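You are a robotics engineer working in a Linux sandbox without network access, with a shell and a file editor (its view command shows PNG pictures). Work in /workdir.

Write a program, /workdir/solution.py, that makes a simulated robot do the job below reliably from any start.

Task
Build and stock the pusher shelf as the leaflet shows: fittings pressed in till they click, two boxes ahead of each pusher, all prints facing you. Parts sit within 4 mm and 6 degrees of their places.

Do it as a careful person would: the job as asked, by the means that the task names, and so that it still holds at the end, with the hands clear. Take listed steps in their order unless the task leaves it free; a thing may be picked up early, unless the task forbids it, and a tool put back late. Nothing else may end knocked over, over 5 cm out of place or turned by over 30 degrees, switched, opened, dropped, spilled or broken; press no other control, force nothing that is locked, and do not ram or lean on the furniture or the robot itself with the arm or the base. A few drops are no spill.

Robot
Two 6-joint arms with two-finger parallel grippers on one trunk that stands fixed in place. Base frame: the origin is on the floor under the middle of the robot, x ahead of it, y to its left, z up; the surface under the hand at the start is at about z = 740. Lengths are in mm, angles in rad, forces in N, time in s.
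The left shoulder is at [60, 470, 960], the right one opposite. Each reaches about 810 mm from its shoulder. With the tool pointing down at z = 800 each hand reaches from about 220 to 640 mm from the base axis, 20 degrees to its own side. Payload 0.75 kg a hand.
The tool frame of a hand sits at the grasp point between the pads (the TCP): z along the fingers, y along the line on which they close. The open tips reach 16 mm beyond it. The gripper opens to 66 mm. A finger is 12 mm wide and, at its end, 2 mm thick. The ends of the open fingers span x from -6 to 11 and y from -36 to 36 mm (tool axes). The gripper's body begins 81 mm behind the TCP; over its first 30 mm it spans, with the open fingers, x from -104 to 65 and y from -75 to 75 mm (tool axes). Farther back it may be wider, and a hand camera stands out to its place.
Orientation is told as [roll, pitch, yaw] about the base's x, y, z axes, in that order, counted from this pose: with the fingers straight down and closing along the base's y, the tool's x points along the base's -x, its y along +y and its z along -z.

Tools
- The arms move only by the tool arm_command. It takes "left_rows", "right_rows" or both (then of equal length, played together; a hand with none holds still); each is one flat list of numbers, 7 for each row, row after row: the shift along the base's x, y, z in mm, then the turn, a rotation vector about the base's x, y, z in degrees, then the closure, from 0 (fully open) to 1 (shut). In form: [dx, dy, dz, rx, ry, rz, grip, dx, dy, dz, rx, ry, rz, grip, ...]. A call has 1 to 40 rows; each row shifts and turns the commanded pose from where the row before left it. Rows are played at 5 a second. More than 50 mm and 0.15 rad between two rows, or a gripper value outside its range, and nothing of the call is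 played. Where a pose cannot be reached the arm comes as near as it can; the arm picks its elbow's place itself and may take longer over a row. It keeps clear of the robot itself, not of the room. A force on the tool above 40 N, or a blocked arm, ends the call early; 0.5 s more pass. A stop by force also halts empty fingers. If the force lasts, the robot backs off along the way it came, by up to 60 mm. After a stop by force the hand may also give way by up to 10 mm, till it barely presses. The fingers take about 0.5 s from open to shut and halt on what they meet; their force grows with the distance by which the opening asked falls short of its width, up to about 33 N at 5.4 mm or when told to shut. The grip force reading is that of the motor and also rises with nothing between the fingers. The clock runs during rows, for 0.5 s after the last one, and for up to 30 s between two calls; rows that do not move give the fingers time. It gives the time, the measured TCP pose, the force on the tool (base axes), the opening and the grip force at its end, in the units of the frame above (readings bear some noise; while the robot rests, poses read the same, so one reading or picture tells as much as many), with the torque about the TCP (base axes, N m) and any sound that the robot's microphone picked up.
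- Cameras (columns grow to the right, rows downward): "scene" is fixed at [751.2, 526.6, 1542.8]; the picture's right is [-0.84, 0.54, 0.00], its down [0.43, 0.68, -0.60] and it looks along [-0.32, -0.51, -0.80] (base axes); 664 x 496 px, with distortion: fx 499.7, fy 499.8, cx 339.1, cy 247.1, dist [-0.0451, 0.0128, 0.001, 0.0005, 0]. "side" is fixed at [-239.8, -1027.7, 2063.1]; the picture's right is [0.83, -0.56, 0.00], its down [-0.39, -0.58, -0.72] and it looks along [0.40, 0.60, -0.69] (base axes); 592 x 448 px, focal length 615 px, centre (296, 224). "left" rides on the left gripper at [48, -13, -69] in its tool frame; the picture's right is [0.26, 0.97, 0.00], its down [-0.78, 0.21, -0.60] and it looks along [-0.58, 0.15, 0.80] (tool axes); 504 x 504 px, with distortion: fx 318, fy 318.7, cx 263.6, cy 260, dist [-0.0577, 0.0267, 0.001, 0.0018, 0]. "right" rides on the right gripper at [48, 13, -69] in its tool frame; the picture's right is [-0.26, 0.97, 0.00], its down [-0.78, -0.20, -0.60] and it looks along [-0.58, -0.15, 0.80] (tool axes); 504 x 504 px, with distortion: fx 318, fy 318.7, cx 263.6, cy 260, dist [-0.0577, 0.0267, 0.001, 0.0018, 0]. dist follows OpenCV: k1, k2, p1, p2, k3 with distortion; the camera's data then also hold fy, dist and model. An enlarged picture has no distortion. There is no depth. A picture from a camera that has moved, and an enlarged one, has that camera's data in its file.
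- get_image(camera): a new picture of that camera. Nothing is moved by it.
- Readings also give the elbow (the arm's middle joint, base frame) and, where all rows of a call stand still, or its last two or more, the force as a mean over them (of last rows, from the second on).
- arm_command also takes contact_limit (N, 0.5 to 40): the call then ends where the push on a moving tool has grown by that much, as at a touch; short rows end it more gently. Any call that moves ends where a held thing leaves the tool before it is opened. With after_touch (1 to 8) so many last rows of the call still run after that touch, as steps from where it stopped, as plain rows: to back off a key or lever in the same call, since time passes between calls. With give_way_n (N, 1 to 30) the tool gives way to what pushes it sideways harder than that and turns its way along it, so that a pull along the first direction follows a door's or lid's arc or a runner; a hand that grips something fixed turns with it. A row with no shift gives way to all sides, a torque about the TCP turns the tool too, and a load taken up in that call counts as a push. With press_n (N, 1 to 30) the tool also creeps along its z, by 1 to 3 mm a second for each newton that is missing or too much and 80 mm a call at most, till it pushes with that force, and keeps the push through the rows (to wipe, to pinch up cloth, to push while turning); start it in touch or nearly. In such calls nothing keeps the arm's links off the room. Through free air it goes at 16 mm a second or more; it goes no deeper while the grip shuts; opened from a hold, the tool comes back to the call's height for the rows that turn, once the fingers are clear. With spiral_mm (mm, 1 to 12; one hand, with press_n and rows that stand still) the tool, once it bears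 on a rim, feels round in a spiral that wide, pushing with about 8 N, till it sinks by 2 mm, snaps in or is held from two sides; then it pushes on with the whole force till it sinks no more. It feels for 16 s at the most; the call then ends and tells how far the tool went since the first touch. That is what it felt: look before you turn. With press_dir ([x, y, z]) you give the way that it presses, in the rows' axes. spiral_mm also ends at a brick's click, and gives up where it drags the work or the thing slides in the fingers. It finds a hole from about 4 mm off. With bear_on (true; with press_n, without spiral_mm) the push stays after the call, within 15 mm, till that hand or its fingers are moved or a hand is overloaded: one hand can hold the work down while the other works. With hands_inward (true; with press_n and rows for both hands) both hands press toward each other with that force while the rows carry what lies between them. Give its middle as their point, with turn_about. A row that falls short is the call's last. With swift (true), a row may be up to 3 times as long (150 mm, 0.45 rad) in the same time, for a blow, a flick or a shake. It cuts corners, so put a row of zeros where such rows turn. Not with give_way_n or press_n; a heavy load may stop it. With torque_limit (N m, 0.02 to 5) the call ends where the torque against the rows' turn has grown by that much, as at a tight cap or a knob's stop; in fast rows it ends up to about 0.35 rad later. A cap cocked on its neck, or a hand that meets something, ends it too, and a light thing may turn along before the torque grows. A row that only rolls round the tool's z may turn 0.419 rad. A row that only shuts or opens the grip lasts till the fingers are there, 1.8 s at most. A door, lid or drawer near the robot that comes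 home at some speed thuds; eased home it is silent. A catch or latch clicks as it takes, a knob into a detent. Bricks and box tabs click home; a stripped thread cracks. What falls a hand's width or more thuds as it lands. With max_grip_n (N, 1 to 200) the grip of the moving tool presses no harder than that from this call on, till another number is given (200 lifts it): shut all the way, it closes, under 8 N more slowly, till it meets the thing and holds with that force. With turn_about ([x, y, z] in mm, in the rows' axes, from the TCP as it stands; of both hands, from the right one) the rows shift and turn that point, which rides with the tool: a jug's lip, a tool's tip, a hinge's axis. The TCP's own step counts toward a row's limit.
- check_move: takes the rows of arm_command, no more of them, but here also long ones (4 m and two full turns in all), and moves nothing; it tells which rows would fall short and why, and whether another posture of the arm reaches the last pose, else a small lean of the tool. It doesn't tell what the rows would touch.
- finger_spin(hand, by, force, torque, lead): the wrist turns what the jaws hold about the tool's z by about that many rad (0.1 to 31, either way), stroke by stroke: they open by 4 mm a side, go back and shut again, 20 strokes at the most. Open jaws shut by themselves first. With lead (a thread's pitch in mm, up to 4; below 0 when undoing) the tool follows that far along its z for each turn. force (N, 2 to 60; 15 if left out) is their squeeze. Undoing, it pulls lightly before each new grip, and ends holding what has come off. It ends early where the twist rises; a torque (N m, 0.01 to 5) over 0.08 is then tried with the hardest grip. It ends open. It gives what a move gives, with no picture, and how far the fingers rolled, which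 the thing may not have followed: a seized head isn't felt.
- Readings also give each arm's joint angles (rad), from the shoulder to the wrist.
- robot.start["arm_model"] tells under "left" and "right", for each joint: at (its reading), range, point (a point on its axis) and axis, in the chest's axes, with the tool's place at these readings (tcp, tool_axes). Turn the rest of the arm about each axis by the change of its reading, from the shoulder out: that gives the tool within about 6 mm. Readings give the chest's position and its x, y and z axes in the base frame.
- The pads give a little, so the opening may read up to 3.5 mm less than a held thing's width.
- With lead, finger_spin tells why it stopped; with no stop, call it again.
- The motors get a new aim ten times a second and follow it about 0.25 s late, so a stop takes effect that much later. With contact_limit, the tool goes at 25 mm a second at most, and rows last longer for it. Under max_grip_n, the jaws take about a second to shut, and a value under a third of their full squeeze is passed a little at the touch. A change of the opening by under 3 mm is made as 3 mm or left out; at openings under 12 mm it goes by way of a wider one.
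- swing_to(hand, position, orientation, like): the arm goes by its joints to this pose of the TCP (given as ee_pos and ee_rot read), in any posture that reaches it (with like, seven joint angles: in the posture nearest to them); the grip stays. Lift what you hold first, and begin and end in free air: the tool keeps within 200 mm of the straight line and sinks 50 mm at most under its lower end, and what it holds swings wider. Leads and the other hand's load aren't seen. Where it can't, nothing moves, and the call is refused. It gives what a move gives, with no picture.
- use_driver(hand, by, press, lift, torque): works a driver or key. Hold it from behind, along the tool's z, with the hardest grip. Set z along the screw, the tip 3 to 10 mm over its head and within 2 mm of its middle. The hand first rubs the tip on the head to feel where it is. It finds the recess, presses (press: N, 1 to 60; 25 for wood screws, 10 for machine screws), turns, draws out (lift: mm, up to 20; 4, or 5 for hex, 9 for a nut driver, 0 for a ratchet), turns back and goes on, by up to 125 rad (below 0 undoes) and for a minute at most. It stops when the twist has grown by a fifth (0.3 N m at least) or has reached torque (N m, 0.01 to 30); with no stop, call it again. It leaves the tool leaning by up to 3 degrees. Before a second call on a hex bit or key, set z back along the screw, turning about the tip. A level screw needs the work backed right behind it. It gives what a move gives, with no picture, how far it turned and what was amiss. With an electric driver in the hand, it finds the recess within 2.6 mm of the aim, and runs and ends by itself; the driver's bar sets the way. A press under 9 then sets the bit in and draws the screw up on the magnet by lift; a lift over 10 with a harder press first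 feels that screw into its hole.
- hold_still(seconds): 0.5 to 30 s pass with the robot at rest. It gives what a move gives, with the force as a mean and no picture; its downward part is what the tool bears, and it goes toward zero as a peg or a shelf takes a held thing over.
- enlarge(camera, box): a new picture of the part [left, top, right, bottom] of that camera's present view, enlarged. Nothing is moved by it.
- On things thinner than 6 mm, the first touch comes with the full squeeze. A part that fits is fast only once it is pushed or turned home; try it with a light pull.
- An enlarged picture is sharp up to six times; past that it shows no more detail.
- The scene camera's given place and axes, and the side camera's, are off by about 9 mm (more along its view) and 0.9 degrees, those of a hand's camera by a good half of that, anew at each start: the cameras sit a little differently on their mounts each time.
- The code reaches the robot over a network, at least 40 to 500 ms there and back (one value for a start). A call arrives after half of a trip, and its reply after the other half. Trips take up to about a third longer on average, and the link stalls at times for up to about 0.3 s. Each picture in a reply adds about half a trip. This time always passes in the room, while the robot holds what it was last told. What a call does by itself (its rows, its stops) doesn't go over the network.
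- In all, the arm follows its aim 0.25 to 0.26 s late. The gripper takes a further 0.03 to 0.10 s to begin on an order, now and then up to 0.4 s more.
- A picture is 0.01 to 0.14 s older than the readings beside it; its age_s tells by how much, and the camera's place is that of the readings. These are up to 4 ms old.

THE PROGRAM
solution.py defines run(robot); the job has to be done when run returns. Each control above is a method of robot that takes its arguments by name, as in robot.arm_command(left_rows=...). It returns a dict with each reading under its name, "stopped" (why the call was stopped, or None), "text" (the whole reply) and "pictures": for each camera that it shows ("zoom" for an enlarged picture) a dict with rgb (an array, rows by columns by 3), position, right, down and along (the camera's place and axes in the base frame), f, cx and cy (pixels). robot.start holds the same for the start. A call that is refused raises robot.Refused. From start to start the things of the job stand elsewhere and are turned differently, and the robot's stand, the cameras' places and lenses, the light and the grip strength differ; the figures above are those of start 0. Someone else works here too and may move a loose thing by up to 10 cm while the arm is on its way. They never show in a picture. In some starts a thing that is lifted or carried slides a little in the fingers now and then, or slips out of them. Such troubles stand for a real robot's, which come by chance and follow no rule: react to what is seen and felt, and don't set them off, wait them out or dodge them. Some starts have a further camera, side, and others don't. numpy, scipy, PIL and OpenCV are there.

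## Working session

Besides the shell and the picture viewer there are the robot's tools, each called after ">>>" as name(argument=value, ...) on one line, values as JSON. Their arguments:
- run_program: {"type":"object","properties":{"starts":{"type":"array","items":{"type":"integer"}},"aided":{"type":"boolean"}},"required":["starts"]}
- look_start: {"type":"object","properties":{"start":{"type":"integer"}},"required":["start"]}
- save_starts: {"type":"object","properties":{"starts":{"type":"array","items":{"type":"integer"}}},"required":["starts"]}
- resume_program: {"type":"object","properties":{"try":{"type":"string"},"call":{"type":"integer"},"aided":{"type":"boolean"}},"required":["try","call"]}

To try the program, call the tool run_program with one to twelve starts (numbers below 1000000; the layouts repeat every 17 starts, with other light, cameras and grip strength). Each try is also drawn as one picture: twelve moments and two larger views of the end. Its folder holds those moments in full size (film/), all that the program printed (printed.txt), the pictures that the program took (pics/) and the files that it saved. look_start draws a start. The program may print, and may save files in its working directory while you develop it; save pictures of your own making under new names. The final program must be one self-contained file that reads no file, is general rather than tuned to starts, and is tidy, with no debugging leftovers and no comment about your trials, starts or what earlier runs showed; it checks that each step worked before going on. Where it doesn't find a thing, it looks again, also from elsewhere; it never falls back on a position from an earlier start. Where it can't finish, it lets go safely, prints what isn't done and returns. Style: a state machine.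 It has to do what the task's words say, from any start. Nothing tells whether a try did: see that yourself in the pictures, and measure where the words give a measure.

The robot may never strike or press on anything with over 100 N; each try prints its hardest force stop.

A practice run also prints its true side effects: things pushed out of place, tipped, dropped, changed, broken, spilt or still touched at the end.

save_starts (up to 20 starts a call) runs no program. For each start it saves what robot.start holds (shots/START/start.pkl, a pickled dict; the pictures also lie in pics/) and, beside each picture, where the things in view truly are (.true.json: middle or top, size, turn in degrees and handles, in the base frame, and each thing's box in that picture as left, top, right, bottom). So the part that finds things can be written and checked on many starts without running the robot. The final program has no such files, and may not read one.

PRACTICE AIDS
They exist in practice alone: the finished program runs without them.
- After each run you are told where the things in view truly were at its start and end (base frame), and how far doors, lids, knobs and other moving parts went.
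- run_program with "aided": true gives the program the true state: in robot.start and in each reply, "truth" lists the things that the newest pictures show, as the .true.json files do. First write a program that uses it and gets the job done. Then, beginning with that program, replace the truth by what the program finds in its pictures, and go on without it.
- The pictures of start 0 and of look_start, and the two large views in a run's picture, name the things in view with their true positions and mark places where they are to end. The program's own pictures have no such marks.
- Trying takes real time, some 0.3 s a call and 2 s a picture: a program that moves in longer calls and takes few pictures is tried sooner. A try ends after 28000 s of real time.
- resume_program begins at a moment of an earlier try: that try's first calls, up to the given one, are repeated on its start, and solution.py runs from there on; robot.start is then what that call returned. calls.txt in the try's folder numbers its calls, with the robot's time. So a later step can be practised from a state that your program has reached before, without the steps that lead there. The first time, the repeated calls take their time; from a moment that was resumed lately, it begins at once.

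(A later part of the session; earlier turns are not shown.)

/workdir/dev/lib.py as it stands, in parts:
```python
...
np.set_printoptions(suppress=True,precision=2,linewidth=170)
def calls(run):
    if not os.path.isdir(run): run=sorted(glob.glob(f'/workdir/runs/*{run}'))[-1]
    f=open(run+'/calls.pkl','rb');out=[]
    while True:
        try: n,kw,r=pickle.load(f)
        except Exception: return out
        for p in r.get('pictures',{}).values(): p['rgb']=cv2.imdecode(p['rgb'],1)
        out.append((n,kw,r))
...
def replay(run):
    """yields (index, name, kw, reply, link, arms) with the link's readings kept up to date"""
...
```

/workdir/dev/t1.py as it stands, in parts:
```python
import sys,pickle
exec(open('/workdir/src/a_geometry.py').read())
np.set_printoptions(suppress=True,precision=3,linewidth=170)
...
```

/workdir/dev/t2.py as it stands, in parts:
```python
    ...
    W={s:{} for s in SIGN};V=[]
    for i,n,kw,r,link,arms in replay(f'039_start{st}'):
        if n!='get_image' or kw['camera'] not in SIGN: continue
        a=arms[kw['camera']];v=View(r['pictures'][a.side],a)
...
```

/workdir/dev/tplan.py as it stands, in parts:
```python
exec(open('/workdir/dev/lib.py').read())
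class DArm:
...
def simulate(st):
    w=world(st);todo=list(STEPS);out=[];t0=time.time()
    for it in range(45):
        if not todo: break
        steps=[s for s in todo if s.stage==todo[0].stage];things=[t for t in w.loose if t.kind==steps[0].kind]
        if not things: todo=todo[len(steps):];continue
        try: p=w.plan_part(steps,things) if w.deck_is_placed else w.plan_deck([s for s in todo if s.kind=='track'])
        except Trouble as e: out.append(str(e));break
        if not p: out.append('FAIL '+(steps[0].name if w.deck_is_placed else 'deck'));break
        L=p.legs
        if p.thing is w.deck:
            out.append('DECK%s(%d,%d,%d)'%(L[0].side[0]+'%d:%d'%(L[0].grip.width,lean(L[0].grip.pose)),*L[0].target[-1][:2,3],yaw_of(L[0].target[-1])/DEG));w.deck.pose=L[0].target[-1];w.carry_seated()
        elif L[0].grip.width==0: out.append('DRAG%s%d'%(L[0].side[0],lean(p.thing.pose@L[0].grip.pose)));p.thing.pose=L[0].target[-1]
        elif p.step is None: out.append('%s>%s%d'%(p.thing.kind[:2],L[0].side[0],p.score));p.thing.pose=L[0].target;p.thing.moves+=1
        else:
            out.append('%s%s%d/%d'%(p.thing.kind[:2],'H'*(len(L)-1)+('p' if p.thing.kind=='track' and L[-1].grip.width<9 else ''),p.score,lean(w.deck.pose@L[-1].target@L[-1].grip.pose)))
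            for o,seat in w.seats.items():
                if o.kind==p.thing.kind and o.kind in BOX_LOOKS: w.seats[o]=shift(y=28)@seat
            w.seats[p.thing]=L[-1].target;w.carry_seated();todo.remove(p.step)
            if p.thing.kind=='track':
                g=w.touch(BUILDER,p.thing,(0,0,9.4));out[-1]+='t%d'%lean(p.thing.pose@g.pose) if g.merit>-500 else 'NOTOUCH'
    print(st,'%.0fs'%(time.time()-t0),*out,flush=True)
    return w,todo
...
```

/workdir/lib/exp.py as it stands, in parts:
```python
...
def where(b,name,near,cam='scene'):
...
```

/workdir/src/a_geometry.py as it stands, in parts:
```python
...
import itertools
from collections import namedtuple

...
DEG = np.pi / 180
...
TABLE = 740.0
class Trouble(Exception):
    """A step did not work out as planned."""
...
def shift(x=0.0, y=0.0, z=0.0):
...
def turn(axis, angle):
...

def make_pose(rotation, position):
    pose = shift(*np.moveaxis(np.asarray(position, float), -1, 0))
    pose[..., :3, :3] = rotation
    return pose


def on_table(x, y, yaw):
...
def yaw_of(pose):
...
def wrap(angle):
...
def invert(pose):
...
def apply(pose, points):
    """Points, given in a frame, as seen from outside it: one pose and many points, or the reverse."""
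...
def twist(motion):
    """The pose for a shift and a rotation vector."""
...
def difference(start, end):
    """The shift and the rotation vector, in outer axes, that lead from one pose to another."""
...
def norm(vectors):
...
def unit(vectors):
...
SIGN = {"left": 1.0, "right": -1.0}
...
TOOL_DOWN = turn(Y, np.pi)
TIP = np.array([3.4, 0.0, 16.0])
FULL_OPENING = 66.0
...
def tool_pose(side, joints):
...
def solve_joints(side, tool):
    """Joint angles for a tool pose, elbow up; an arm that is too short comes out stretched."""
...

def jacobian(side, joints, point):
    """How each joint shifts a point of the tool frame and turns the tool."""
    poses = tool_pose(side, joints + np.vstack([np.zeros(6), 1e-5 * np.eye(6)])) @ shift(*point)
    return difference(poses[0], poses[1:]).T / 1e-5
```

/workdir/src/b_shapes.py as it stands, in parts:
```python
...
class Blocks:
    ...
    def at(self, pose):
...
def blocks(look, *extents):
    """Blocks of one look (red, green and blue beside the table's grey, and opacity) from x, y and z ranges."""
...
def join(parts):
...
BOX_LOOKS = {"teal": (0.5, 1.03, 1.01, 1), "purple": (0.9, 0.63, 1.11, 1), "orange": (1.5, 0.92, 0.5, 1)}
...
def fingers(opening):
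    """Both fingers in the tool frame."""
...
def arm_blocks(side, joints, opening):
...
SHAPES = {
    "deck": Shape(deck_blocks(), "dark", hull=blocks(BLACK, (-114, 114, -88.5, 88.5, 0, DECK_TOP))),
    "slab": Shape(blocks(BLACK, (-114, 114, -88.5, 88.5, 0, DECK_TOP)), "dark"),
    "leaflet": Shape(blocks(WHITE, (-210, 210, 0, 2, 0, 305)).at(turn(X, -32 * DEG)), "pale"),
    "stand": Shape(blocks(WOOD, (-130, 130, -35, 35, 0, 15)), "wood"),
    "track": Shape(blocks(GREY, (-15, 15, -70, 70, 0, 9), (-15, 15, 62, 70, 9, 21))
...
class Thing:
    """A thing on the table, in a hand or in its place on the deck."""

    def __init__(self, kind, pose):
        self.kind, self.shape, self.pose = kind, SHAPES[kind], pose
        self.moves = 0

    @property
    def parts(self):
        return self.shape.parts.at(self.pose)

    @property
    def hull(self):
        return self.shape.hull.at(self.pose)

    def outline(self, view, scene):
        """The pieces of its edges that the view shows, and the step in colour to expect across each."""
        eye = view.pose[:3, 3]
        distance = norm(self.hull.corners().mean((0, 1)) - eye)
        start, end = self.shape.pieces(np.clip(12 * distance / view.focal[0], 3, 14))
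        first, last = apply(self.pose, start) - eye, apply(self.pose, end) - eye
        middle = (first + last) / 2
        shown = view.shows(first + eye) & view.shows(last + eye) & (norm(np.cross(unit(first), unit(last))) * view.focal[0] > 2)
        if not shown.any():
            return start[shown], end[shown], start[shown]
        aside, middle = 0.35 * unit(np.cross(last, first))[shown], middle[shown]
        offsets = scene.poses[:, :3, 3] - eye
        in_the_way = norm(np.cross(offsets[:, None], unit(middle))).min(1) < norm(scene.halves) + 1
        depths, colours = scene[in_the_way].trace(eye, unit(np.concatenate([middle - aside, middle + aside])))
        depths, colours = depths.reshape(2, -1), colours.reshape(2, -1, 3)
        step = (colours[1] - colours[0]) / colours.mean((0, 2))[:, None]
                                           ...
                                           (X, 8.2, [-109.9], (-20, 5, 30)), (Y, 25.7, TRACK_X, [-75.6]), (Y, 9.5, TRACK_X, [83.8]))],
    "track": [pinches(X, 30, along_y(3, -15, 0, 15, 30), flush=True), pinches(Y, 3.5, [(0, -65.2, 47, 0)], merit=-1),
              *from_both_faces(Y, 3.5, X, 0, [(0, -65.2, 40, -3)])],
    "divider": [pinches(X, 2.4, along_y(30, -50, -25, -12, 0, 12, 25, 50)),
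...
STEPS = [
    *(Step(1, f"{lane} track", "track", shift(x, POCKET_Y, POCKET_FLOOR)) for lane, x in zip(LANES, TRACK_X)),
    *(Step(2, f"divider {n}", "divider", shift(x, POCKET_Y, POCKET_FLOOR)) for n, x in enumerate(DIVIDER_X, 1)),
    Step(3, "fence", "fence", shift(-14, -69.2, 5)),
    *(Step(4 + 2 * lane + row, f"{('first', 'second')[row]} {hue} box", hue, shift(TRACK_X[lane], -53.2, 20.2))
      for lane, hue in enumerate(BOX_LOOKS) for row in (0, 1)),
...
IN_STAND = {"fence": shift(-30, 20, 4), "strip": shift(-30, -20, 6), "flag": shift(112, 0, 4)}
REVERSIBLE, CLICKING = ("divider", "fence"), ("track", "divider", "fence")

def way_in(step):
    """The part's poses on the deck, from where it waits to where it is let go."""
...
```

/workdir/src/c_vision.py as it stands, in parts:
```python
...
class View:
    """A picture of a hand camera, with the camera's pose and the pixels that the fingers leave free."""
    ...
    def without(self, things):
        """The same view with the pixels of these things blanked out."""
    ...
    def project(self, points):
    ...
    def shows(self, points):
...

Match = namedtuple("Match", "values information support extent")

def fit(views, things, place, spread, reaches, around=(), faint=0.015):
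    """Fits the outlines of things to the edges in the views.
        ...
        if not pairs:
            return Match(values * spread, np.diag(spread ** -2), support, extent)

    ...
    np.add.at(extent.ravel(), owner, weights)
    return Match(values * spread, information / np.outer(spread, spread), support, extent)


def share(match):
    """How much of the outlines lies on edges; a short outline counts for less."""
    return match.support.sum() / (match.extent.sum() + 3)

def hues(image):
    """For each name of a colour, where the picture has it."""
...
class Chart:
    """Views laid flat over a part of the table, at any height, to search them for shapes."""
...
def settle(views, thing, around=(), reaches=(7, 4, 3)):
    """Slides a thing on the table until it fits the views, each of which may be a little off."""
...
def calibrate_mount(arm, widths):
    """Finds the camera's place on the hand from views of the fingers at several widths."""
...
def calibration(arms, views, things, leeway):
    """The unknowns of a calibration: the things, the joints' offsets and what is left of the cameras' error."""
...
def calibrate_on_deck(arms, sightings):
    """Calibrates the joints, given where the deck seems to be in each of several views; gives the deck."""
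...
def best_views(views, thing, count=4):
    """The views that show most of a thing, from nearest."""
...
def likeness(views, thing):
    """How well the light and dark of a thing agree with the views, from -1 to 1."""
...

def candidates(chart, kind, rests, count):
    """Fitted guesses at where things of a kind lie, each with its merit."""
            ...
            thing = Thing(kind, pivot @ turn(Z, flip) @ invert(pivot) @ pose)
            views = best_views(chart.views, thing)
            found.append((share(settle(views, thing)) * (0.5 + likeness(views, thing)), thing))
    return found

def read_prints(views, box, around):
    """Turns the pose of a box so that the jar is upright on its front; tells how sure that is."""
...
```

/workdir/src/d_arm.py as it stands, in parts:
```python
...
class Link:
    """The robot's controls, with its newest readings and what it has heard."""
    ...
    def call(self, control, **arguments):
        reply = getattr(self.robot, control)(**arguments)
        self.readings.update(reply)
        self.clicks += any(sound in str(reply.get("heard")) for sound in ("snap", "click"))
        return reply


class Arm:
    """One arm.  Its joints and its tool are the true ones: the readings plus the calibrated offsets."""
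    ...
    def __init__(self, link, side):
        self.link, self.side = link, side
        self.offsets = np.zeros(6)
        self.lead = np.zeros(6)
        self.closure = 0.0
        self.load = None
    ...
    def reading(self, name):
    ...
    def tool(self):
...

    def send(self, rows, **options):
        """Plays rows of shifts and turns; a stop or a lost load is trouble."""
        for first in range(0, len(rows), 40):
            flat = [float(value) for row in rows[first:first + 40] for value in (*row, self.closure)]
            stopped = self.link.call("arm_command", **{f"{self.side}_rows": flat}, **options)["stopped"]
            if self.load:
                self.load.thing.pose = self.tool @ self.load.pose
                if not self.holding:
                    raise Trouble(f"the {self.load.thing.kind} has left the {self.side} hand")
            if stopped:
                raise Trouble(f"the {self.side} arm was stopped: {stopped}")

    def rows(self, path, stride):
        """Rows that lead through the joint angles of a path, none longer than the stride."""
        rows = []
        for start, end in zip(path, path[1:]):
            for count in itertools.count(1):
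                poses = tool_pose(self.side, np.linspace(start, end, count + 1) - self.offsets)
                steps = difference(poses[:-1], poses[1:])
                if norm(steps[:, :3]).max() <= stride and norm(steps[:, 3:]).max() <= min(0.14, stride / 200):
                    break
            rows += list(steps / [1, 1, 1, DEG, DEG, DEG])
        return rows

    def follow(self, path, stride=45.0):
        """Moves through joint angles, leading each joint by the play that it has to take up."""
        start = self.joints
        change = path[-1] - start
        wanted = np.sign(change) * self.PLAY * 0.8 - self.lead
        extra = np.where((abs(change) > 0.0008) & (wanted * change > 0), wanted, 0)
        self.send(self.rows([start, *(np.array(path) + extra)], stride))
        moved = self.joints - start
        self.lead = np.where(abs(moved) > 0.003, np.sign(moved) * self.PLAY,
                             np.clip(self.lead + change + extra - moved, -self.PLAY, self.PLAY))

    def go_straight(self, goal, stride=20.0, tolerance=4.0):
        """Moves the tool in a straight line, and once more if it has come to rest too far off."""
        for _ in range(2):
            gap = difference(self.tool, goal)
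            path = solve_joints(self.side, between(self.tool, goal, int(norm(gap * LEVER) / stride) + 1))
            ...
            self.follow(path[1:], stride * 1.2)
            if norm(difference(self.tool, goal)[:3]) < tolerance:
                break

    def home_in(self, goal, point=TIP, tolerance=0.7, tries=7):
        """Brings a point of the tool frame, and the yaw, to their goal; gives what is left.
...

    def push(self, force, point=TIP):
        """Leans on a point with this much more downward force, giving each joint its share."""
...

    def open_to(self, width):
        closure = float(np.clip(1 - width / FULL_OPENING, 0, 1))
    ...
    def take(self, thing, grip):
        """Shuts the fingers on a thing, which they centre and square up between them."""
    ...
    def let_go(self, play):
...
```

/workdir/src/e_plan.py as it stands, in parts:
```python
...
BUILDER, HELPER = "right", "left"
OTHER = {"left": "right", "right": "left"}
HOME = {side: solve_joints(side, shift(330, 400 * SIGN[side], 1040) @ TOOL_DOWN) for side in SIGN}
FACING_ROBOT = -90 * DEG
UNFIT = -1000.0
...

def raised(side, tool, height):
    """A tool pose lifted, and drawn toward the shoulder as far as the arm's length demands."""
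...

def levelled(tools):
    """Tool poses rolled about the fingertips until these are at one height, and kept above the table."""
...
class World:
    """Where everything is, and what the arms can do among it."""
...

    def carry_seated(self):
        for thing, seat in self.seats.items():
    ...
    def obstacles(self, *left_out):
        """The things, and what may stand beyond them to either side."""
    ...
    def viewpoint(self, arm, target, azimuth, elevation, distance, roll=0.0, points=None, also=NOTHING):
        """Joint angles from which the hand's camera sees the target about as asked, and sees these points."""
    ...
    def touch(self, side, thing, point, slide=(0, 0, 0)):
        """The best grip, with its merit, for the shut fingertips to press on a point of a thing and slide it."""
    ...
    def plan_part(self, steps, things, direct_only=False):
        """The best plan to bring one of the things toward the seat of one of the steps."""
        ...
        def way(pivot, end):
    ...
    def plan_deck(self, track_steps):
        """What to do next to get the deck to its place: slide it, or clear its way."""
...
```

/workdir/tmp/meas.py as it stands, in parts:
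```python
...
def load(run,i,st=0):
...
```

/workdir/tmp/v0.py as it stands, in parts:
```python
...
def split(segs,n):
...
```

```bash
cd /workdir; cat > dev/t8.py <<'E'
exec(open('/workdir/dev/lib.py').read())
for st in (0,3):
  o=[]
  for i,n,kw,r,link,arms in replay(f'039_start{st}'):
    if n=='start': M={s:invert(arms[s].tool)@make_pose(np.array([r['pictures'][s][k] for k in('right','down','along')]).T,r['pictures'][s]['position']) for s in SIGN};print(r['pictures']['left'].keys())
    if n=='arm_command' and i==3: print({k:v for k,v in r.items() if k not in('text',)})
    if n=='get_image' and kw['camera'] in SIGN:
        s=kw['camera'];p=r['pictures'][s];o.append(round(float(norm((arms[s].tool@M[s])[:3,3]-p['position'])),1))
  print(o)
E
python3 dev/t8.py; grep -n -A14 "def zoom" lib/*.py | head -40; grep -n "spiral_mm" tmp/*.py lib/*.py | head -5; cat mk.sh; ls runs/039_start0
```

```text
dict_keys(['position', 'right', 'down', 'along', 'f', 'cx', 'cy', 'fy', 'dist', 'model', 'age_s', 'rgb'])
{'stopped': None, 'time': 6.8, 'left_ee_pos': [554.7, 217.5, 1035.5], 'left_ee_rot': [0.021, -0.768, -0.024], 'left_contact_force': [-4.5, 3.3, -0.8], 'left_torque': [0.06, 0.05, 0.02], 'left_width': 65.9, 'left_finger_force': 0.0, 'left_joint angles': [0.62, 0.284, 0.0, 1.461, -0.586, 0.824, 0.88], 'left_elbow': [175.1, 388.0, 1231.0], 'right_ee_pos': [329.7, -400.7, 1051.8], 'right_ee_rot': [0.002, 0.003, -0.002], 'right_contact_force': [1.7, 2.0, 1.3], 'right_torque': [-0.04, -0.04, -0.07], 'right_width': 65.9, 'right_finger_force': 0.1, 'right_joint angles': [0.25, -0.264, 0.0, 1.88, 0.002, 1.529, 0.251], 'right_elbow': [39.9, -474.9, 1265.1], "left joints allow a turn about the tool's z of": [3.84, -2.094], 'chest position': [0.0, 0.0, 959.9], 'chest axes': [[1.0,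 0.0, 0.0], [0.0, 1.0, 0.0], [0.0, 0.0, 1.0]], 'pictures': {}}
[0.6, 0.2, 1.1, 1.1, 0.6, 0.6, 0.8, 0.4, 0.3, 0.8, 1.2, 1.0, 1.4, 1.1, 1.9, 3.7, 0.7, 1.3]
dict_keys(['position', 'right', 'down', 'along', 'f', 'cx', 'cy', 'fy', 'dist', 'model', 'age_s', 'rgb'])
{'stopped': None, 'time': 6.2, 'left_ee_pos': [556.1, 219.0, 1035.6], 'left_ee_rot': [0.018, -0.771, -0.026], 'left_contact_force': [-4.7, 2.8, 0.2], 'left_torque': [0.08, 0.08, 0.03], 'left_width': 66.0, 'left_finger_force': 0.1, 'left_joint angles': [0.613, 0.283, 0.0, 1.463, -0.585, 0.815, 0.874], 'left_elbow': [174.8, 389.2, 1230.9], 'right_ee_pos': [329.3, -399.8, 1056.4], 'right_ee_rot': [0.015, -0.004, -0.004], 'right_contact_force': [3.4, 1.1, 1.4], 'right_torque': [-0.06, 0.02, -0.04], 'right_width': 66.0, 'right_finger_force': 0.0, 'right_joint angles': [0.246, -0.271, 0.0, 1.871, 0.014, 1.536, 0.246], 'right_elbow': [38.0, -476.0, 1265.1], "left joints allow a turn about the tool's z of": [3.84, -2.094], 'chest position': [0.1, 0.0, 959.8], 'chest axes': [[1.0, 0.0, 0.0], [0.0, 1.0, 0.0], [0.0, 0.0, 1.0]], 'pictures': {}}
[0.3, 0.5, 0.4, 0.8, 0.4, 0.5, 3.2, 0.2, 0.4, 0.9, 1.1, 0.7, 1.5, 1.0, 2.8, 2.9, 1.0, 1.0]
lib/exp.py:68:    def zoom(s,cam,pt,rad,tag=''):
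lib/exp.py-69-        v=View(s.r.start['pictures'][cam]) if cam in s.r.start.get('pictures',{}) else View(s.shot(cam))
lib/exp.py-70-        T=s.A[cam].T@s.A[cam].M if cam in SIDE else v.T
lib/exp.py-71-        c=app(inv(T),np.array(pt,float));u=v.px(c);r=max(42,rad/c[2]*v.f[0]);u=np.clip(u,r,[v.w-r,v.h-r])
lib/exp.py-72-        return s.shot(cam,[int(u[0]-r),int(u[1]-r),int(u[0]+r),int(u[1]+r)],tag)
lib/exp.py-73-    def find(s,name,near=None):
lib/exp.py-74-        c=[t for t in s.truth if name in t['name']]
lib/exp.py-75-        if near is not None: c.sort(key=lambda t:np.linalg.norm(np.array(t['centre'])[:2]-near[:2]))
lib/exp.py-76-        return c[0] if c else None
lib/exp.py-77-    def say(s,name,near=None):
lib/exp.py-78-        t=s.find(name,near);print('   truth',name,t and (t['centre'],t['yaw'],t['tilt']))
lib/exp.py-79-    def save(s): pickle.dump(s.log,open('log.pkl','wb'))
lib/exp.py-80-def pose_of(t): return flat(t['centre'][0],t['centre'][1],740,np.radians(t['yaw']))
lib/exp.py-81-def tool(P,xyz,yaw=0,pitch=0,roll=0):
lib/exp.py-82-    """tool pose in part frame P; fingertips' middle at xyz; yaw 0: closing along X, camera at the front; pitch>0 tips lean to the back"""
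--
lib/kin.py:66:    def zoom(s,h,pt,rad,tag=''):
lib/kin.py-67-        p,C=s.cam(h); v=C.T@(np.array(pt,float)-p); u=v[:2]/v[2]*318+[263.6,260]; r=max(42,rad/v[2]*318)
lib/kin.py-68-        u=np.clip(u,r,504-r)
lib/kin.py-69-        return s.shot(h,[int(u[0]-r),int(u[1]-r),int(u[0]+r),int(u[1]+r)],tag)
lib/kin.py-70-    def jmove(s,h,q1,g=None,hold=2,**kw):
lib/kin.py-71-        p0,Rc=s.cmd[h]; q0=ik(h,p0,Rc)
lib/kin.py-72-        if g is not None: s.grip[h]=g
lib/kin.py-73-        n=1
lib/kin.py-74-        while True:
lib/kin.py-75-            P=[(p0,Rc)]+[fk(h,q0+(q1-q0)*k/n) for k in range(1,n+1)]
lib/kin.py-76-            rows=[list(b[0]-a[0])+list(np.degrees(Rot.from_matrix(b[1]@a[1].T).as_rotvec()))+[s.grip[h]] for a,b in zip(P,P[1:])]
lib/kin.py-77-            A=np.array(rows)
lib/kin.py-78-            if np.linalg.norm(A[:,:3],axis=1).max()<48 and np.linalg.norm(A[:,3:6],axis=1).max()<8.3: break
lib/kin.py-79-            n+=1
lib/kin.py-80-        rows+=[[0]*6+[s.grip[h]]]*hold
#!/bin/bash
# mk.sh body.py : experiment program
(cat lib/kin.py; grep -v -e "^sys.path" -e "^from mont" -e "^exec(open" tmp/v0.py; cat lib/exp.py; [ -f lib/cal.py ] && cat lib/cal.py; cat $1) > solution.py
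calls.pkl
calls.txt
film
film.png
pics
printed.txt
solution.py
```

```bash
cd /workdir; python3 - <<'E'
s=open('src/d_arm.py').read()
s=s.replace("""        reply = getattr(self.robot, control)(**arguments)
""","""        try:
            reply = getattr(self.robot, control)(**arguments)
        except self.robot.Refused as refusal:
            raise Trouble(f"{control} was refused: {refusal}") from refusal
""")
s=s.replace("""        self.offsets = np.zeros(6)
        self.lead = np.zeros(6)
""","""        self.offsets = self.usual_offsets = np.zeros(6)
        self.lead = self.strain = np.zeros(6)
""")
a=s.index("    def send(");b=s.index("    def go_straight(")
s=s[:a]+'''    def send(self, rows, **options):
        """Plays rows of shifts and turns; a stop or a lost load is trouble."""
        for first in range(0, len(rows), 40):
            flat = [float(value) for row in rows[first:first + 40] for value in (*row, self.closure)]
            stopped = self.link.call("arm_command", **{f"{self.side}_rows": flat}, **options)["stopped"]
            if self.load:
                self.load.thing.pose = self.tool @ self.load.pose
                if not self.holding:
                    raise Trouble(f"the {self.load.thing.kind} has left the {self.side} hand")
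            if stopped and "spiral_mm" not in options:
                self.strain = np.zeros(6)
                raise Trouble(f"the {self.side} arm was stopped: {stopped}")

    def play(self, path, stride):
        """Moves the motors' aim from here through joint angles, and keeps count of how far the arm stays behind."""
        rows, start = [], self.joints
        for first, last in zip([start, *path], path):
            for count in itertools.count(1):
                poses = tool_pose(self.side, np.linspace(first, last, count + 1) - self.offsets)
                steps = difference(poses[:-1], poses[1:])
                if norm(steps[:, :3]).max() <= stride and norm(steps[:, 3:]).max() <= min(0.14, stride / 200):
                    break
            rows += list(steps / [1, 1, 1, DEG, DEG, DEG])
        self.send(rows + [np.zeros(6)] * (1 + (stride > 10) + (stride > 30)))
        self.strain = self.strain + path[-1] - self.joints

    def follow(self, path, stride=45.0):
        """Moves through joint angles, leading each joint by the play that it has to take up."""
        start = self.joints
        change = path[-1] - start
        wanted = np.sign(change) * self.PLAY * 0.8 - self.lead
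        extra = np.where((abs(change) > 0.0008) & (wanted * change > 0), wanted, 0)
        self.play(np.array(path) + extra, stride)
        moved = self.joints - start
        self.lead = np.where(abs(moved) > 0.003, np.sign(moved) * self.PLAY,
                             np.clip(self.lead + change + extra - moved, -self.PLAY, self.PLAY))

'''+s[b:]
s=s.replace("def go_straight(self, goal, stride=20.0, tolerance=4.0):","def go_straight(self, goal, stride=20.0, tries=2):")
s=s.replace("        for _ in range(2):\n            gap =","        for _ in range(tries):\n            gap =").replace("[:3]) < tolerance:\n                break","[:3]) < 4:\n                break")
a=s.index("    def push(");b=s.index("    def open_to(")
s=s[:a]+'''    def rise(self, height):
        self.go_straight(raised(self.side, self.tool, height), tries=1)

    def mark_slack(self):
        """Notes that the tool touches nothing yet."""
        self.strain = np.zeros(6)

    def push(self, force, point=TIP):
        """Leans on a point with this much more downward force, giving each joint its share."""
        torques = jacobian(self.side, self.joints, point)[Z] * -force / 1000
        self.play([self.joints + torques / self.STIFFNESS], 4.0)

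    def press(self, limit, point=TIP):
        """Pushes down harder and harder, till something clicks or the force has grown by the limit."""
        clicks, start = self.link.clicks, self.reading("contact_force")[Z]
        for _ in range(int(limit / 5) + 3):
            force = self.reading("contact_force")[Z]
            if self.link.clicks > clicks or force - start > limit - 2 or force > 32:
                break
            self.push(5, point)

    def ease(self):
        """Takes back the force that has built up since the tool was slack."""
        self.play([self.joints - self.strain], 10.0)
        self.lead = self.strain = np.zeros(6)

'''+s[b:]
open('src/d_arm.py','w').write(s)

s=open('src/e_plan.py').read()
a=s.index("def raised(");b=s.index("def levelled(")
r=s[a:b];s=s[:a]+s[b:]
s=s.replace('''    def carry_seated(self):''','''    def update_poses(self):
        """Moves held and seated things along with what carries them."""
        for arm in self.arms.values():
            if arm.load:
                arm.load.thing.pose = arm.tool @ arm.load.pose''')
open('src/e_plan.py','w').write(s)
s=open('src/a_geometry.py').read()
s=s.replace("def jacobian(",r+"def jacobian(")
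open('src/a_geometry.py','w').write(s)
s=open('dev/tplan.py').read().replace('carry_seated','update_poses');open('dev/tplan.py','w').write(s)

s=open('src/b_shapes.py').read()
s=s.replace("[(0, -65.2, 47, 0)], merit=-1)","[(0, -65.2, 47, 0)], merit=-8)").replace("[(0, -65.2, 40, -3)]","[(0, -65.2, 40, -8)]")
s=s.replace('REVERSIBLE, CLICKING = ("divider", "fence"), ("track", "divider", "fence")','REVERSIBLE, CLICKING = ("divider",), ("track", "divider", "fence")')
s=s.replace('''    def outline(self, view, scene):
        """The pieces''','''    @property
    def middle(self):
        return self.hull.corners().mean((0, 1))

    def outline(self, view, scene):
        """The pieces''').replace("norm(self.hull.corners().mean((0, 1)) - eye)","norm(self.middle - eye)")
open('src/b_shapes.py','w').write(s)

s=open('src/c_vision.py').read()
s=s.replace('Match = namedtuple("Match", "values information support extent")','Match = namedtuple("Match", "support extent")')
s=s.replace("Match(values * spread, np.diag(spread ** -2), support, extent)","Match(support, extent)").replace("Match(values * spread, information / np.outer(spread, spread), support, extent)","Match(support, extent)")
s=s.replace('''def share(match):
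    """How much of the outlines lies on edges; a short outline counts for less."""
    return match.support.sum() / (match.extent.sum() + 3)''','''def share(match):
    """How much of the first thing's outline lies on edges; a short outline counts for less."""
    return match.support[:, 0].sum() / (match.extent[:, 0].sum() + 3)''')
s=s.replace('''def candidates(chart, kind, rests, count):''','''def merit_of(views, thing, reaches=(7, 4, 3)):
    """Fits a thing to its best views, and tells how likely it is to be there."""
    views = best_views(views, thing)
    return share(settle(views, thing, reaches=reaches)) * (0.5 + likeness(views, thing))


def candidates(chart, kind, rests, count):''')
s=s.replace('''            views = best_views(chart.views, thing)
            found.append((share(settle(views, thing)) * (0.5 + likeness(views, thing)), thing))
''','''            found.append((merit_of(chart.views, thing), thing))
''')
open('src/c_vision.py','w').write(s)
E
cat > src/f_eyes.py <<'E'


# ----------------------------------------------------------------------------------------------- looking

FIXED = np.zeros(6)
ON_TABLE = np.array([4, 4, 0, 0, 0, 0.04])
IN_SLOT = np.array([3, 2, 1, 0.04, 0.04, 0.02])
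IN_HAND = np.array([2.5, 0.4, 2.5, 0.04, 0.08, 0.015])
JOINT_DRIFT = np.array([0.003, 0.003, 0.003, 0.006, 0.006, 0.006])
FAR, NEAR = (26, 16, 9, 5, 3), (10, 6, 3, 3)

# Viewpoints of the left arm, mirrored for the right: x, y, azimuth, elevation, distance and roll.
DECK_VIEWS = ((540, 10, -10, 45, 380, 25), (540, 10, -85, 48, 340, -20), (540, 10, -130, 58, 340, 0), (540, 10, -45, 70, 330, 40))
TABLE_VIEWS = ((370, 60, -25, 78, 370, 0), (560, 60, -35, 62, 400, 0), (330, 330, 0, 80, 400, 0), (600, 340, 0, 68, 410, 0),
               (480, 430, -75, 85, 400, 0), (480, 230, -80, 62, 370, 0), (480, 330, 70, 65, 360, 0))
TABLE_REGION = np.array([[190.0, -520.0], [850.0, 580.0]])


class Eyes:
    """Takes pictures with the hand cameras and brings the world up to date from them."""

    def __init__(self, link, world):
        self.link, self.world, self.arms = link, world, world.arms

    def look(self, arm, target=None, radius=110.0):
        """A view from where the hand is; with a target, the part around it enlarged."""
        if target is None:
            picture = self.link.call("get_image", camera=arm.side)["pictures"][arm.side]
        else:
            lens = self.link.robot.start["pictures"][arm.side]
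            x, y, depth = apply(invert(arm.tool @ arm.mount), target)
            size = min(lens["rgb"].shape[:2])
            half = np.clip(radius * lens["f"] / depth, 45, size / 2)
            column, row = np.clip(np.array([x, y]) * lens["f"] / depth + [lens["cx"], lens["cy"]], half, size - half)
            box = [int(edge) for edge in (column - half, row - half, column + half, row + half)]
            picture = self.link.call("enlarge", camera=arm.side, box=box)["pictures"]["zoom"]
        view, other = View(picture, arm), self.arms[OTHER[arm.side]]
        view.others = arm_blocks(other.side, other.joints, other.width)
        return view

    def measure(self, views, freedoms, reaches):
        """Fits things, each with its freedom, and the joints' drift; gives the share of the first thing's outline.

        A thing moves in the frame of what carries it.  Nothing is changed if the first thing is not there.
        """
        world, things = self.world, list(freedoms)
        holders = {arm.load.thing: arm for arm in self.arms.values() if arm.load}
        starts = [holders[thing].load.pose if thing in holders else world.seats.get(thing, thing.pose) for thing in things]
        pivots = [TIP if thing in holders else thing.shape.hull.at(start).corners().mean((0, 1)) for thing, start in zip(things, starts)]
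        spreads = np.array([JOINT_DRIFT, JOINT_DRIFT, *freedoms.values()])
        free = spreads > 0

        def place(values):
            motions = np.zeros(spreads.shape)
            motions[free] = values
            for arm, drift in zip(self.arms.values(), motions):
                arm.offsets = arm.usual_offsets + drift
            for view in views:
                arm = self.arms[view.side]
                view.pose = tool_pose(arm.side, view.joints + arm.offsets) @ arm.mount
            for thing, start, pivot, motion in zip(things, starts, pivots, twist(motions[2:])):
                thing.pose = shift(*pivot) @ motion @ shift(*-pivot) @ start
                if thing in holders:
                    holders[thing].load = holders[thing].load._replace(pose=thing.pose)
                elif thing in world.seats:
                    world.seats[thing] = thing.pose
            world.update_poses()

        found = share(fit(views, things, place, spreads[free], reaches, [thing for thing in world.things if thing not in freedoms]))
        if found < 0.3:
            place(np.zeros(free.sum()))
        return found

    def landmarks(self, views, first, freedom):
        """A thing, and the others near it that the views show, each with its freedom."""
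        world = self.world
        freedoms = {first: freedom}
        for thing in world.things:
            if (thing.kind != "leaflet" and thing.hull.gap(first.hull, 100) < 100
                    and any(view.shows(thing.hull.corners()).any() for view in views)):
                if thing in world.seats:
                    freedoms.setdefault(thing, IN_SLOT if thing.kind in BOX_LOOKS else FIXED)
                else:
                    freedoms.setdefault(thing, self.freedom(thing))
        return freedoms

    def freedom(self, thing):
        if any(arm.load and arm.load.thing is thing for arm in self.arms.values()):
            return IN_HAND
        return IN_SLOT if thing.hull.corners()[..., Z].min() > TABLE + 2 else ON_TABLE

    def confirm(self, views, thing, reaches=NEAR):
        """Measures a thing among its neighbours; it is trouble if it is not about where it was."""
        if self.measure(views, self.landmarks(views, thing, self.freedom(thing)), reaches) < 0.3:
            raise Trouble(f"the {thing.kind} is not where it was")

    # -- finding things

    def add_best(self, guesses, wanted):
        """Adds the best guesses that overlap nothing known, as many of each kind as are wanted."""
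        wanted = Counter(wanted)
        for merit, thing in sorted(guesses, key=lambda guess: -guess[0]):
            known = join([other.hull for other in self.world.things if other.kind != "leaflet"])
            if merit > 0.3 and wanted[thing.kind] > 0 and thing.hull.gap(known, 5) > -3:
                wanted[thing.kind] -= 1
                self.world.things.append(thing)

    def find(self, views, wanted, region, toppled=False):
        """Searches a region for things that are not known yet."""
        if wanted:
            chart = Chart([view.without(self.world.things) for view in views], *region)
            rests = {kind: SHAPES[kind].rests[:None if toppled or kind == "divider" else 1] for kind in wanted}
            self.add_best([guess for kind, count in wanted.items() for guess in candidates(chart, kind, rests[kind], 2 * count + 2)], wanted)

    def find_stand_parts(self, views):
        """Finds which way round the stand is, by its flag, and what it holds."""
        stand = self.world.stand

        def yellowness(pose):
            card = apply(pose @ IN_STAND["flag"], [(x, 0, z) for x in (-12, 0, 12) for z in (35, 55, 75)])
            return sum((view.shows(card) & hues(view.image)["yellow"][tuple(view.project(card).astype(int).clip(0, 500).T[::-1])]).sum()
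                       for view in views)

        stand.pose = max((stand.pose, stand.pose @ turn(Z, np.pi)), key=yellowness)
        self.world.things += [Thing(kind, stand.pose @ place) for kind, place in IN_STAND.items()]

    def find_leaflet(self, views):
        """The leaflet's board stands behind the deck; if it is not seen, it is taken to be right behind it."""
        world = self.world
        back, (x, y) = world.deck.hull.corners()[..., X].max(), world.deck.pose[:2, 3]
        chart = Chart([view.without(world.things) for view in views], (x + 60, y - 200), (x + 330, y + 200))
        boards = [Thing("leaflet", on_table(*pose[:2, 3], FACING_ROBOT + wrap(2 * (yaw_of(pose) - FACING_ROBOT)) / 2))
                  for pose in chart.search("leaflet", np.eye(4), 4)]
        guesses = [(share(settle(best_views(views, board, 5), board, reaches=(20, 12, 7, 4, 3))), board) for board in boards]
        guesses = [(found, board) for found, board in guesses if found > 0.45 and board.pose[X, 3] > back]
        world.things.append(max(guesses, key=lambda guess: guess[0])[1] if guesses
                            else Thing("leaflet", on_table(back + 50, y, FACING_ROBOT)))

    def recalibrate(self, views, reaches):
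        things = [thing for thing in self.world.things if thing.kind in ("deck", "stand", *BOX_LOOKS)]
        fit(views, things, *calibration(self.arms, views, things, 0.5), reaches)
        for arm in self.arms.values():
            arm.usual_offsets = arm.offsets
E
sed -i 's/^from collections import namedtuple/from collections import Counter, namedtuple/' src/a_geometry.py
cat > src/g_job.py <<'E'


# --------------------------------------------------------------------------------------------------- job

class Job:
    """The state machine.  Each state is a method that does one step, checks it and gives the next state."""

    TROUBLES = 25

    def __init__(self, robot):
        self.link = Link(robot)
        self.arms = {side: Arm(self.link, side) for side in SIGN}
        self.world = World(self.arms)
        self.eyes = Eyes(self.link, self.world)
        self.builder, self.helper = self.arms[BUILDER], self.arms[HELPER]
        self.todo = list(STEPS)
        self.views, self.unread = [], []
        self.plan = None
        self.troubles = 0

    def run(self, state=None):
        state = state or self.calibrate
        while state:
            try:
                state = state()
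            except Trouble as trouble:
                print(f"Trouble: {trouble}")
                self.troubles += 1
                state = None

    # -- moving about

    def move(self, arm, joints):
        """Takes an arm along a free route; the other arm makes room if it has nothing to hold."""
        other = self.arms[OTHER[arm.side]]
        crowded = arm.blocks(joints).gap(other.blocks(), 40) < 40
        route = None if crowded and not other.load else self.world.route(arm, joints)
        if route is None and not other.load:
            self.send_home(other)
            route = self.world.route(arm, joints)
        if route is None:
            raise Trouble(f"the {arm.side} arm has no free way")
        arm.follow(route)

    def send_home(self, arm):
        if abs(arm.joints - HOME[arm.side]).max() > 0.1:
            route = self.world.route(arm, HOME[arm.side])
            if route is None:
                raise Trouble(f"the {arm.side} arm has no free way home")
            arm.follow(route)

    def hover(self, arm, tool, heights=(70, 95, 120, 150)):
        """Brings the tool to the least height above a pose at which all is clear, with the other arm out of the way."""
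        other = self.arms[OTHER[arm.side]]
        if not other.load and arm.blocks(solve_joints(arm.side, tool)).gap(other.blocks(), 60) < 60:
            self.send_home(other)
        options = [solve_joints(arm.side, raised(arm.side, tool, height)) for height in heights]
        gaps = arm.blocks(np.array(options)).gap(self.world.obstacles(), 12)
        self.move(arm, options[gaps.argmax()])

    def tour(self, arm, viewpoints):
        """Views from each of these viewpoints that the arm can take."""
        views = []
        arm.open_to(FULL_OPENING)
        for x, y, *angles in viewpoints:
            joints = self.world.viewpoint(arm, (x, y, TABLE), *angles)
            if joints is not None:
                self.move(arm, joints)
                views.append(self.eyes.look(arm))
        self.send_home(arm)
        return views

    def tour_both(self, viewpoints):
        return [view for side, sign in SIGN.items() if not self.arms[side].load
                for view in self.tour(self.arms[side], np.array(viewpoints) * [1, sign, sign, 1, 1, sign])]

    def missing(self, *kinds):
        """How many things of each kind are needed but not known."""
        needed = Counter(step.kind for step in self.todo if not kinds or step.kind in kinds)
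        return needed - Counter(thing.kind for thing in self.world.things if thing not in self.world.seats)

    # -- states: getting to know the table

    def calibrate(self):
        for arm in self.arms.values():
            arm.rise(max(1040 - arm.tool[Z, 3], 1))
        for arm in self.arms.values():
            arm.follow([HOME[arm.side]])
        for arm in self.arms.values():
            arm.follow([solve_joints(arm.side, shift(560, 220 * SIGN[arm.side], 1050) @ turn(Y, -45 * DEG) @ TOOL_DOWN)])
            widths = {}
            for opening in (40, 16):
                arm.open_to(opening)
                widths[self.eyes.look(arm)] = arm.width
            if share(calibrate_mount(arm, widths)) < 0.4:
                raise Trouble(f"the {arm.side} camera does not show the fingers clearly")
        return self.survey

    def survey(self):
        world, eyes = self.world, self.eyes
        views = self.tour_both(DECK_VIEWS + TABLE_VIEWS)
        central = [view for view in views if view.shows(np.array([[540.0, 0.0, TABLE]]))[0]]
        sightings = {view: pose for view in central for pose in Chart([view], (330, -300), (800, 320)).search("slab", np.eye(4), 1)}
        if len(sightings) < 4:
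            raise Trouble("the deck is not to be seen")
        world.deck = calibrate_on_deck(self.arms, sightings)
        world.things = [world.deck]
        eyes.recalibrate(views, (5, 3, 3))
        eyes.find(views, {"stand": 1, **self.missing(*BOX_LOOKS)}, TABLE_REGION)
        eyes.recalibrate(views, (8, 5, 3, 3))
        world.stand = next((thing for thing in world.things if thing.kind == "stand"), None)
        if world.stand is None:
            raise Trouble("the stand is not to be seen")
        eyes.find_stand_parts(views)
        eyes.find(views, self.missing(), TABLE_REGION)
        corners = join([thing.hull for thing in world.things]).corners()[..., :2]
        world.bounds = np.array([corners.min((0, 1)) - [0, 15], corners.max((0, 1))])
        eyes.find_leaflet(views)
        self.unread = [box for box in world.loose if box.kind in BOX_LOOKS and read_prints(views, box, world.things) < 0.5]
        return self.choose

    # -- states: bringing a part

    def choose(self):
        world = self.world
        if not self.todo:
            return self.park
        steps = [step for step in self.todo if step.stage == self.todo[0].stage]
        things = [thing for thing in world.loose if thing.kind == steps[0].kind]
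        if not things:
            raise Trouble(f"no {steps[0].kind} is known")
        if world.deck_is_placed:
            self.plan = world.plan_part(steps, things)
        else:
            self.plan = world.plan_deck([step for step in self.todo if step.kind == "track"])
        if not self.plan:
            raise Trouble(f"there is no way to go on with the {steps[0].name}")
        return self.reach

    def reach(self):
        """Brings the fingers to their grip on the thing, looking twice on the way down."""
        thing, (side, grip, _) = self.plan.thing, self.plan.legs[0]
        arm = self.arms[side]

        def goal(height=0.0):
            return shift(z=height) @ (levelled(thing.pose @ grip.pose) if grip.width else thing.pose @ grip.pose)

        arm.open_to(max(grip.opening, 45))
        self.hover(arm, goal())
        self.eyes.confirm([self.eyes.look(arm)], thing, FAR)
        arm.open_to(grip.opening)
        arm.go_straight(goal(22))
        if grip.width:
            self.eyes.confirm([self.eyes.look(arm)], thing)
        arm.home_in(goal(20), tolerance=1.5, tries=2)
        arm.go_straight(goal(1.5), 8.0, tries=1)
        if norm(arm.home_in(goal(), tolerance=1.0, tries=3)) > 4:
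            raise Trouble(f"the {side} hand does not get down to the {thing.kind}")
        return self.slide_deck if thing is self.world.deck else self.pick if grip.width else self.drag

    def pick(self):
        side, grip, _ = self.plan.legs[0]
        self.arms[side].take(self.plan.thing, grip)
        self.arms[side].rise(45)
        return self.next_leg()

    def next_leg(self):
        return self.hand_over if len(self.plan.legs) > 1 else self.insert if self.plan.step else self.set_down

    def drag(self):
        """Draws a flat thing along the table under the fingertips."""
        thing, (side, _, poses) = self.plan.thing, self.plan.legs[0]
        arm = self.arms[side]
        arm.mark_slack()
        arm.push(6)
        arm.go_straight(poses[-1] @ invert(poses[0]) @ arm.tool, 10.0, tries=1)
        arm.ease()
        arm.rise(70)
        thing.pose, thing.moves = poses[-1], thing.moves + 1
        return self.search

    def slide_deck(self):
        """Slides and turns the deck in short moves, making up for how far it trails behind the fingers."""
        deck, (side, grip, poses) = self.world.deck, self.plan.legs[0]
        arm = self.arms[side]
        arm.open_to(0)
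        if not grip.width - 4 < arm.width < grip.width + 4:
            raise Trouble(f"the {side} hand has missed the deck")
        arm.mark_slack()
        for pose in (*poses[2:-1:2], *[poses[-1]] * 4):
            if norm(difference(deck.pose, pose) * [1, 1, 0, 0, 0, 150]) < 6:
                continue
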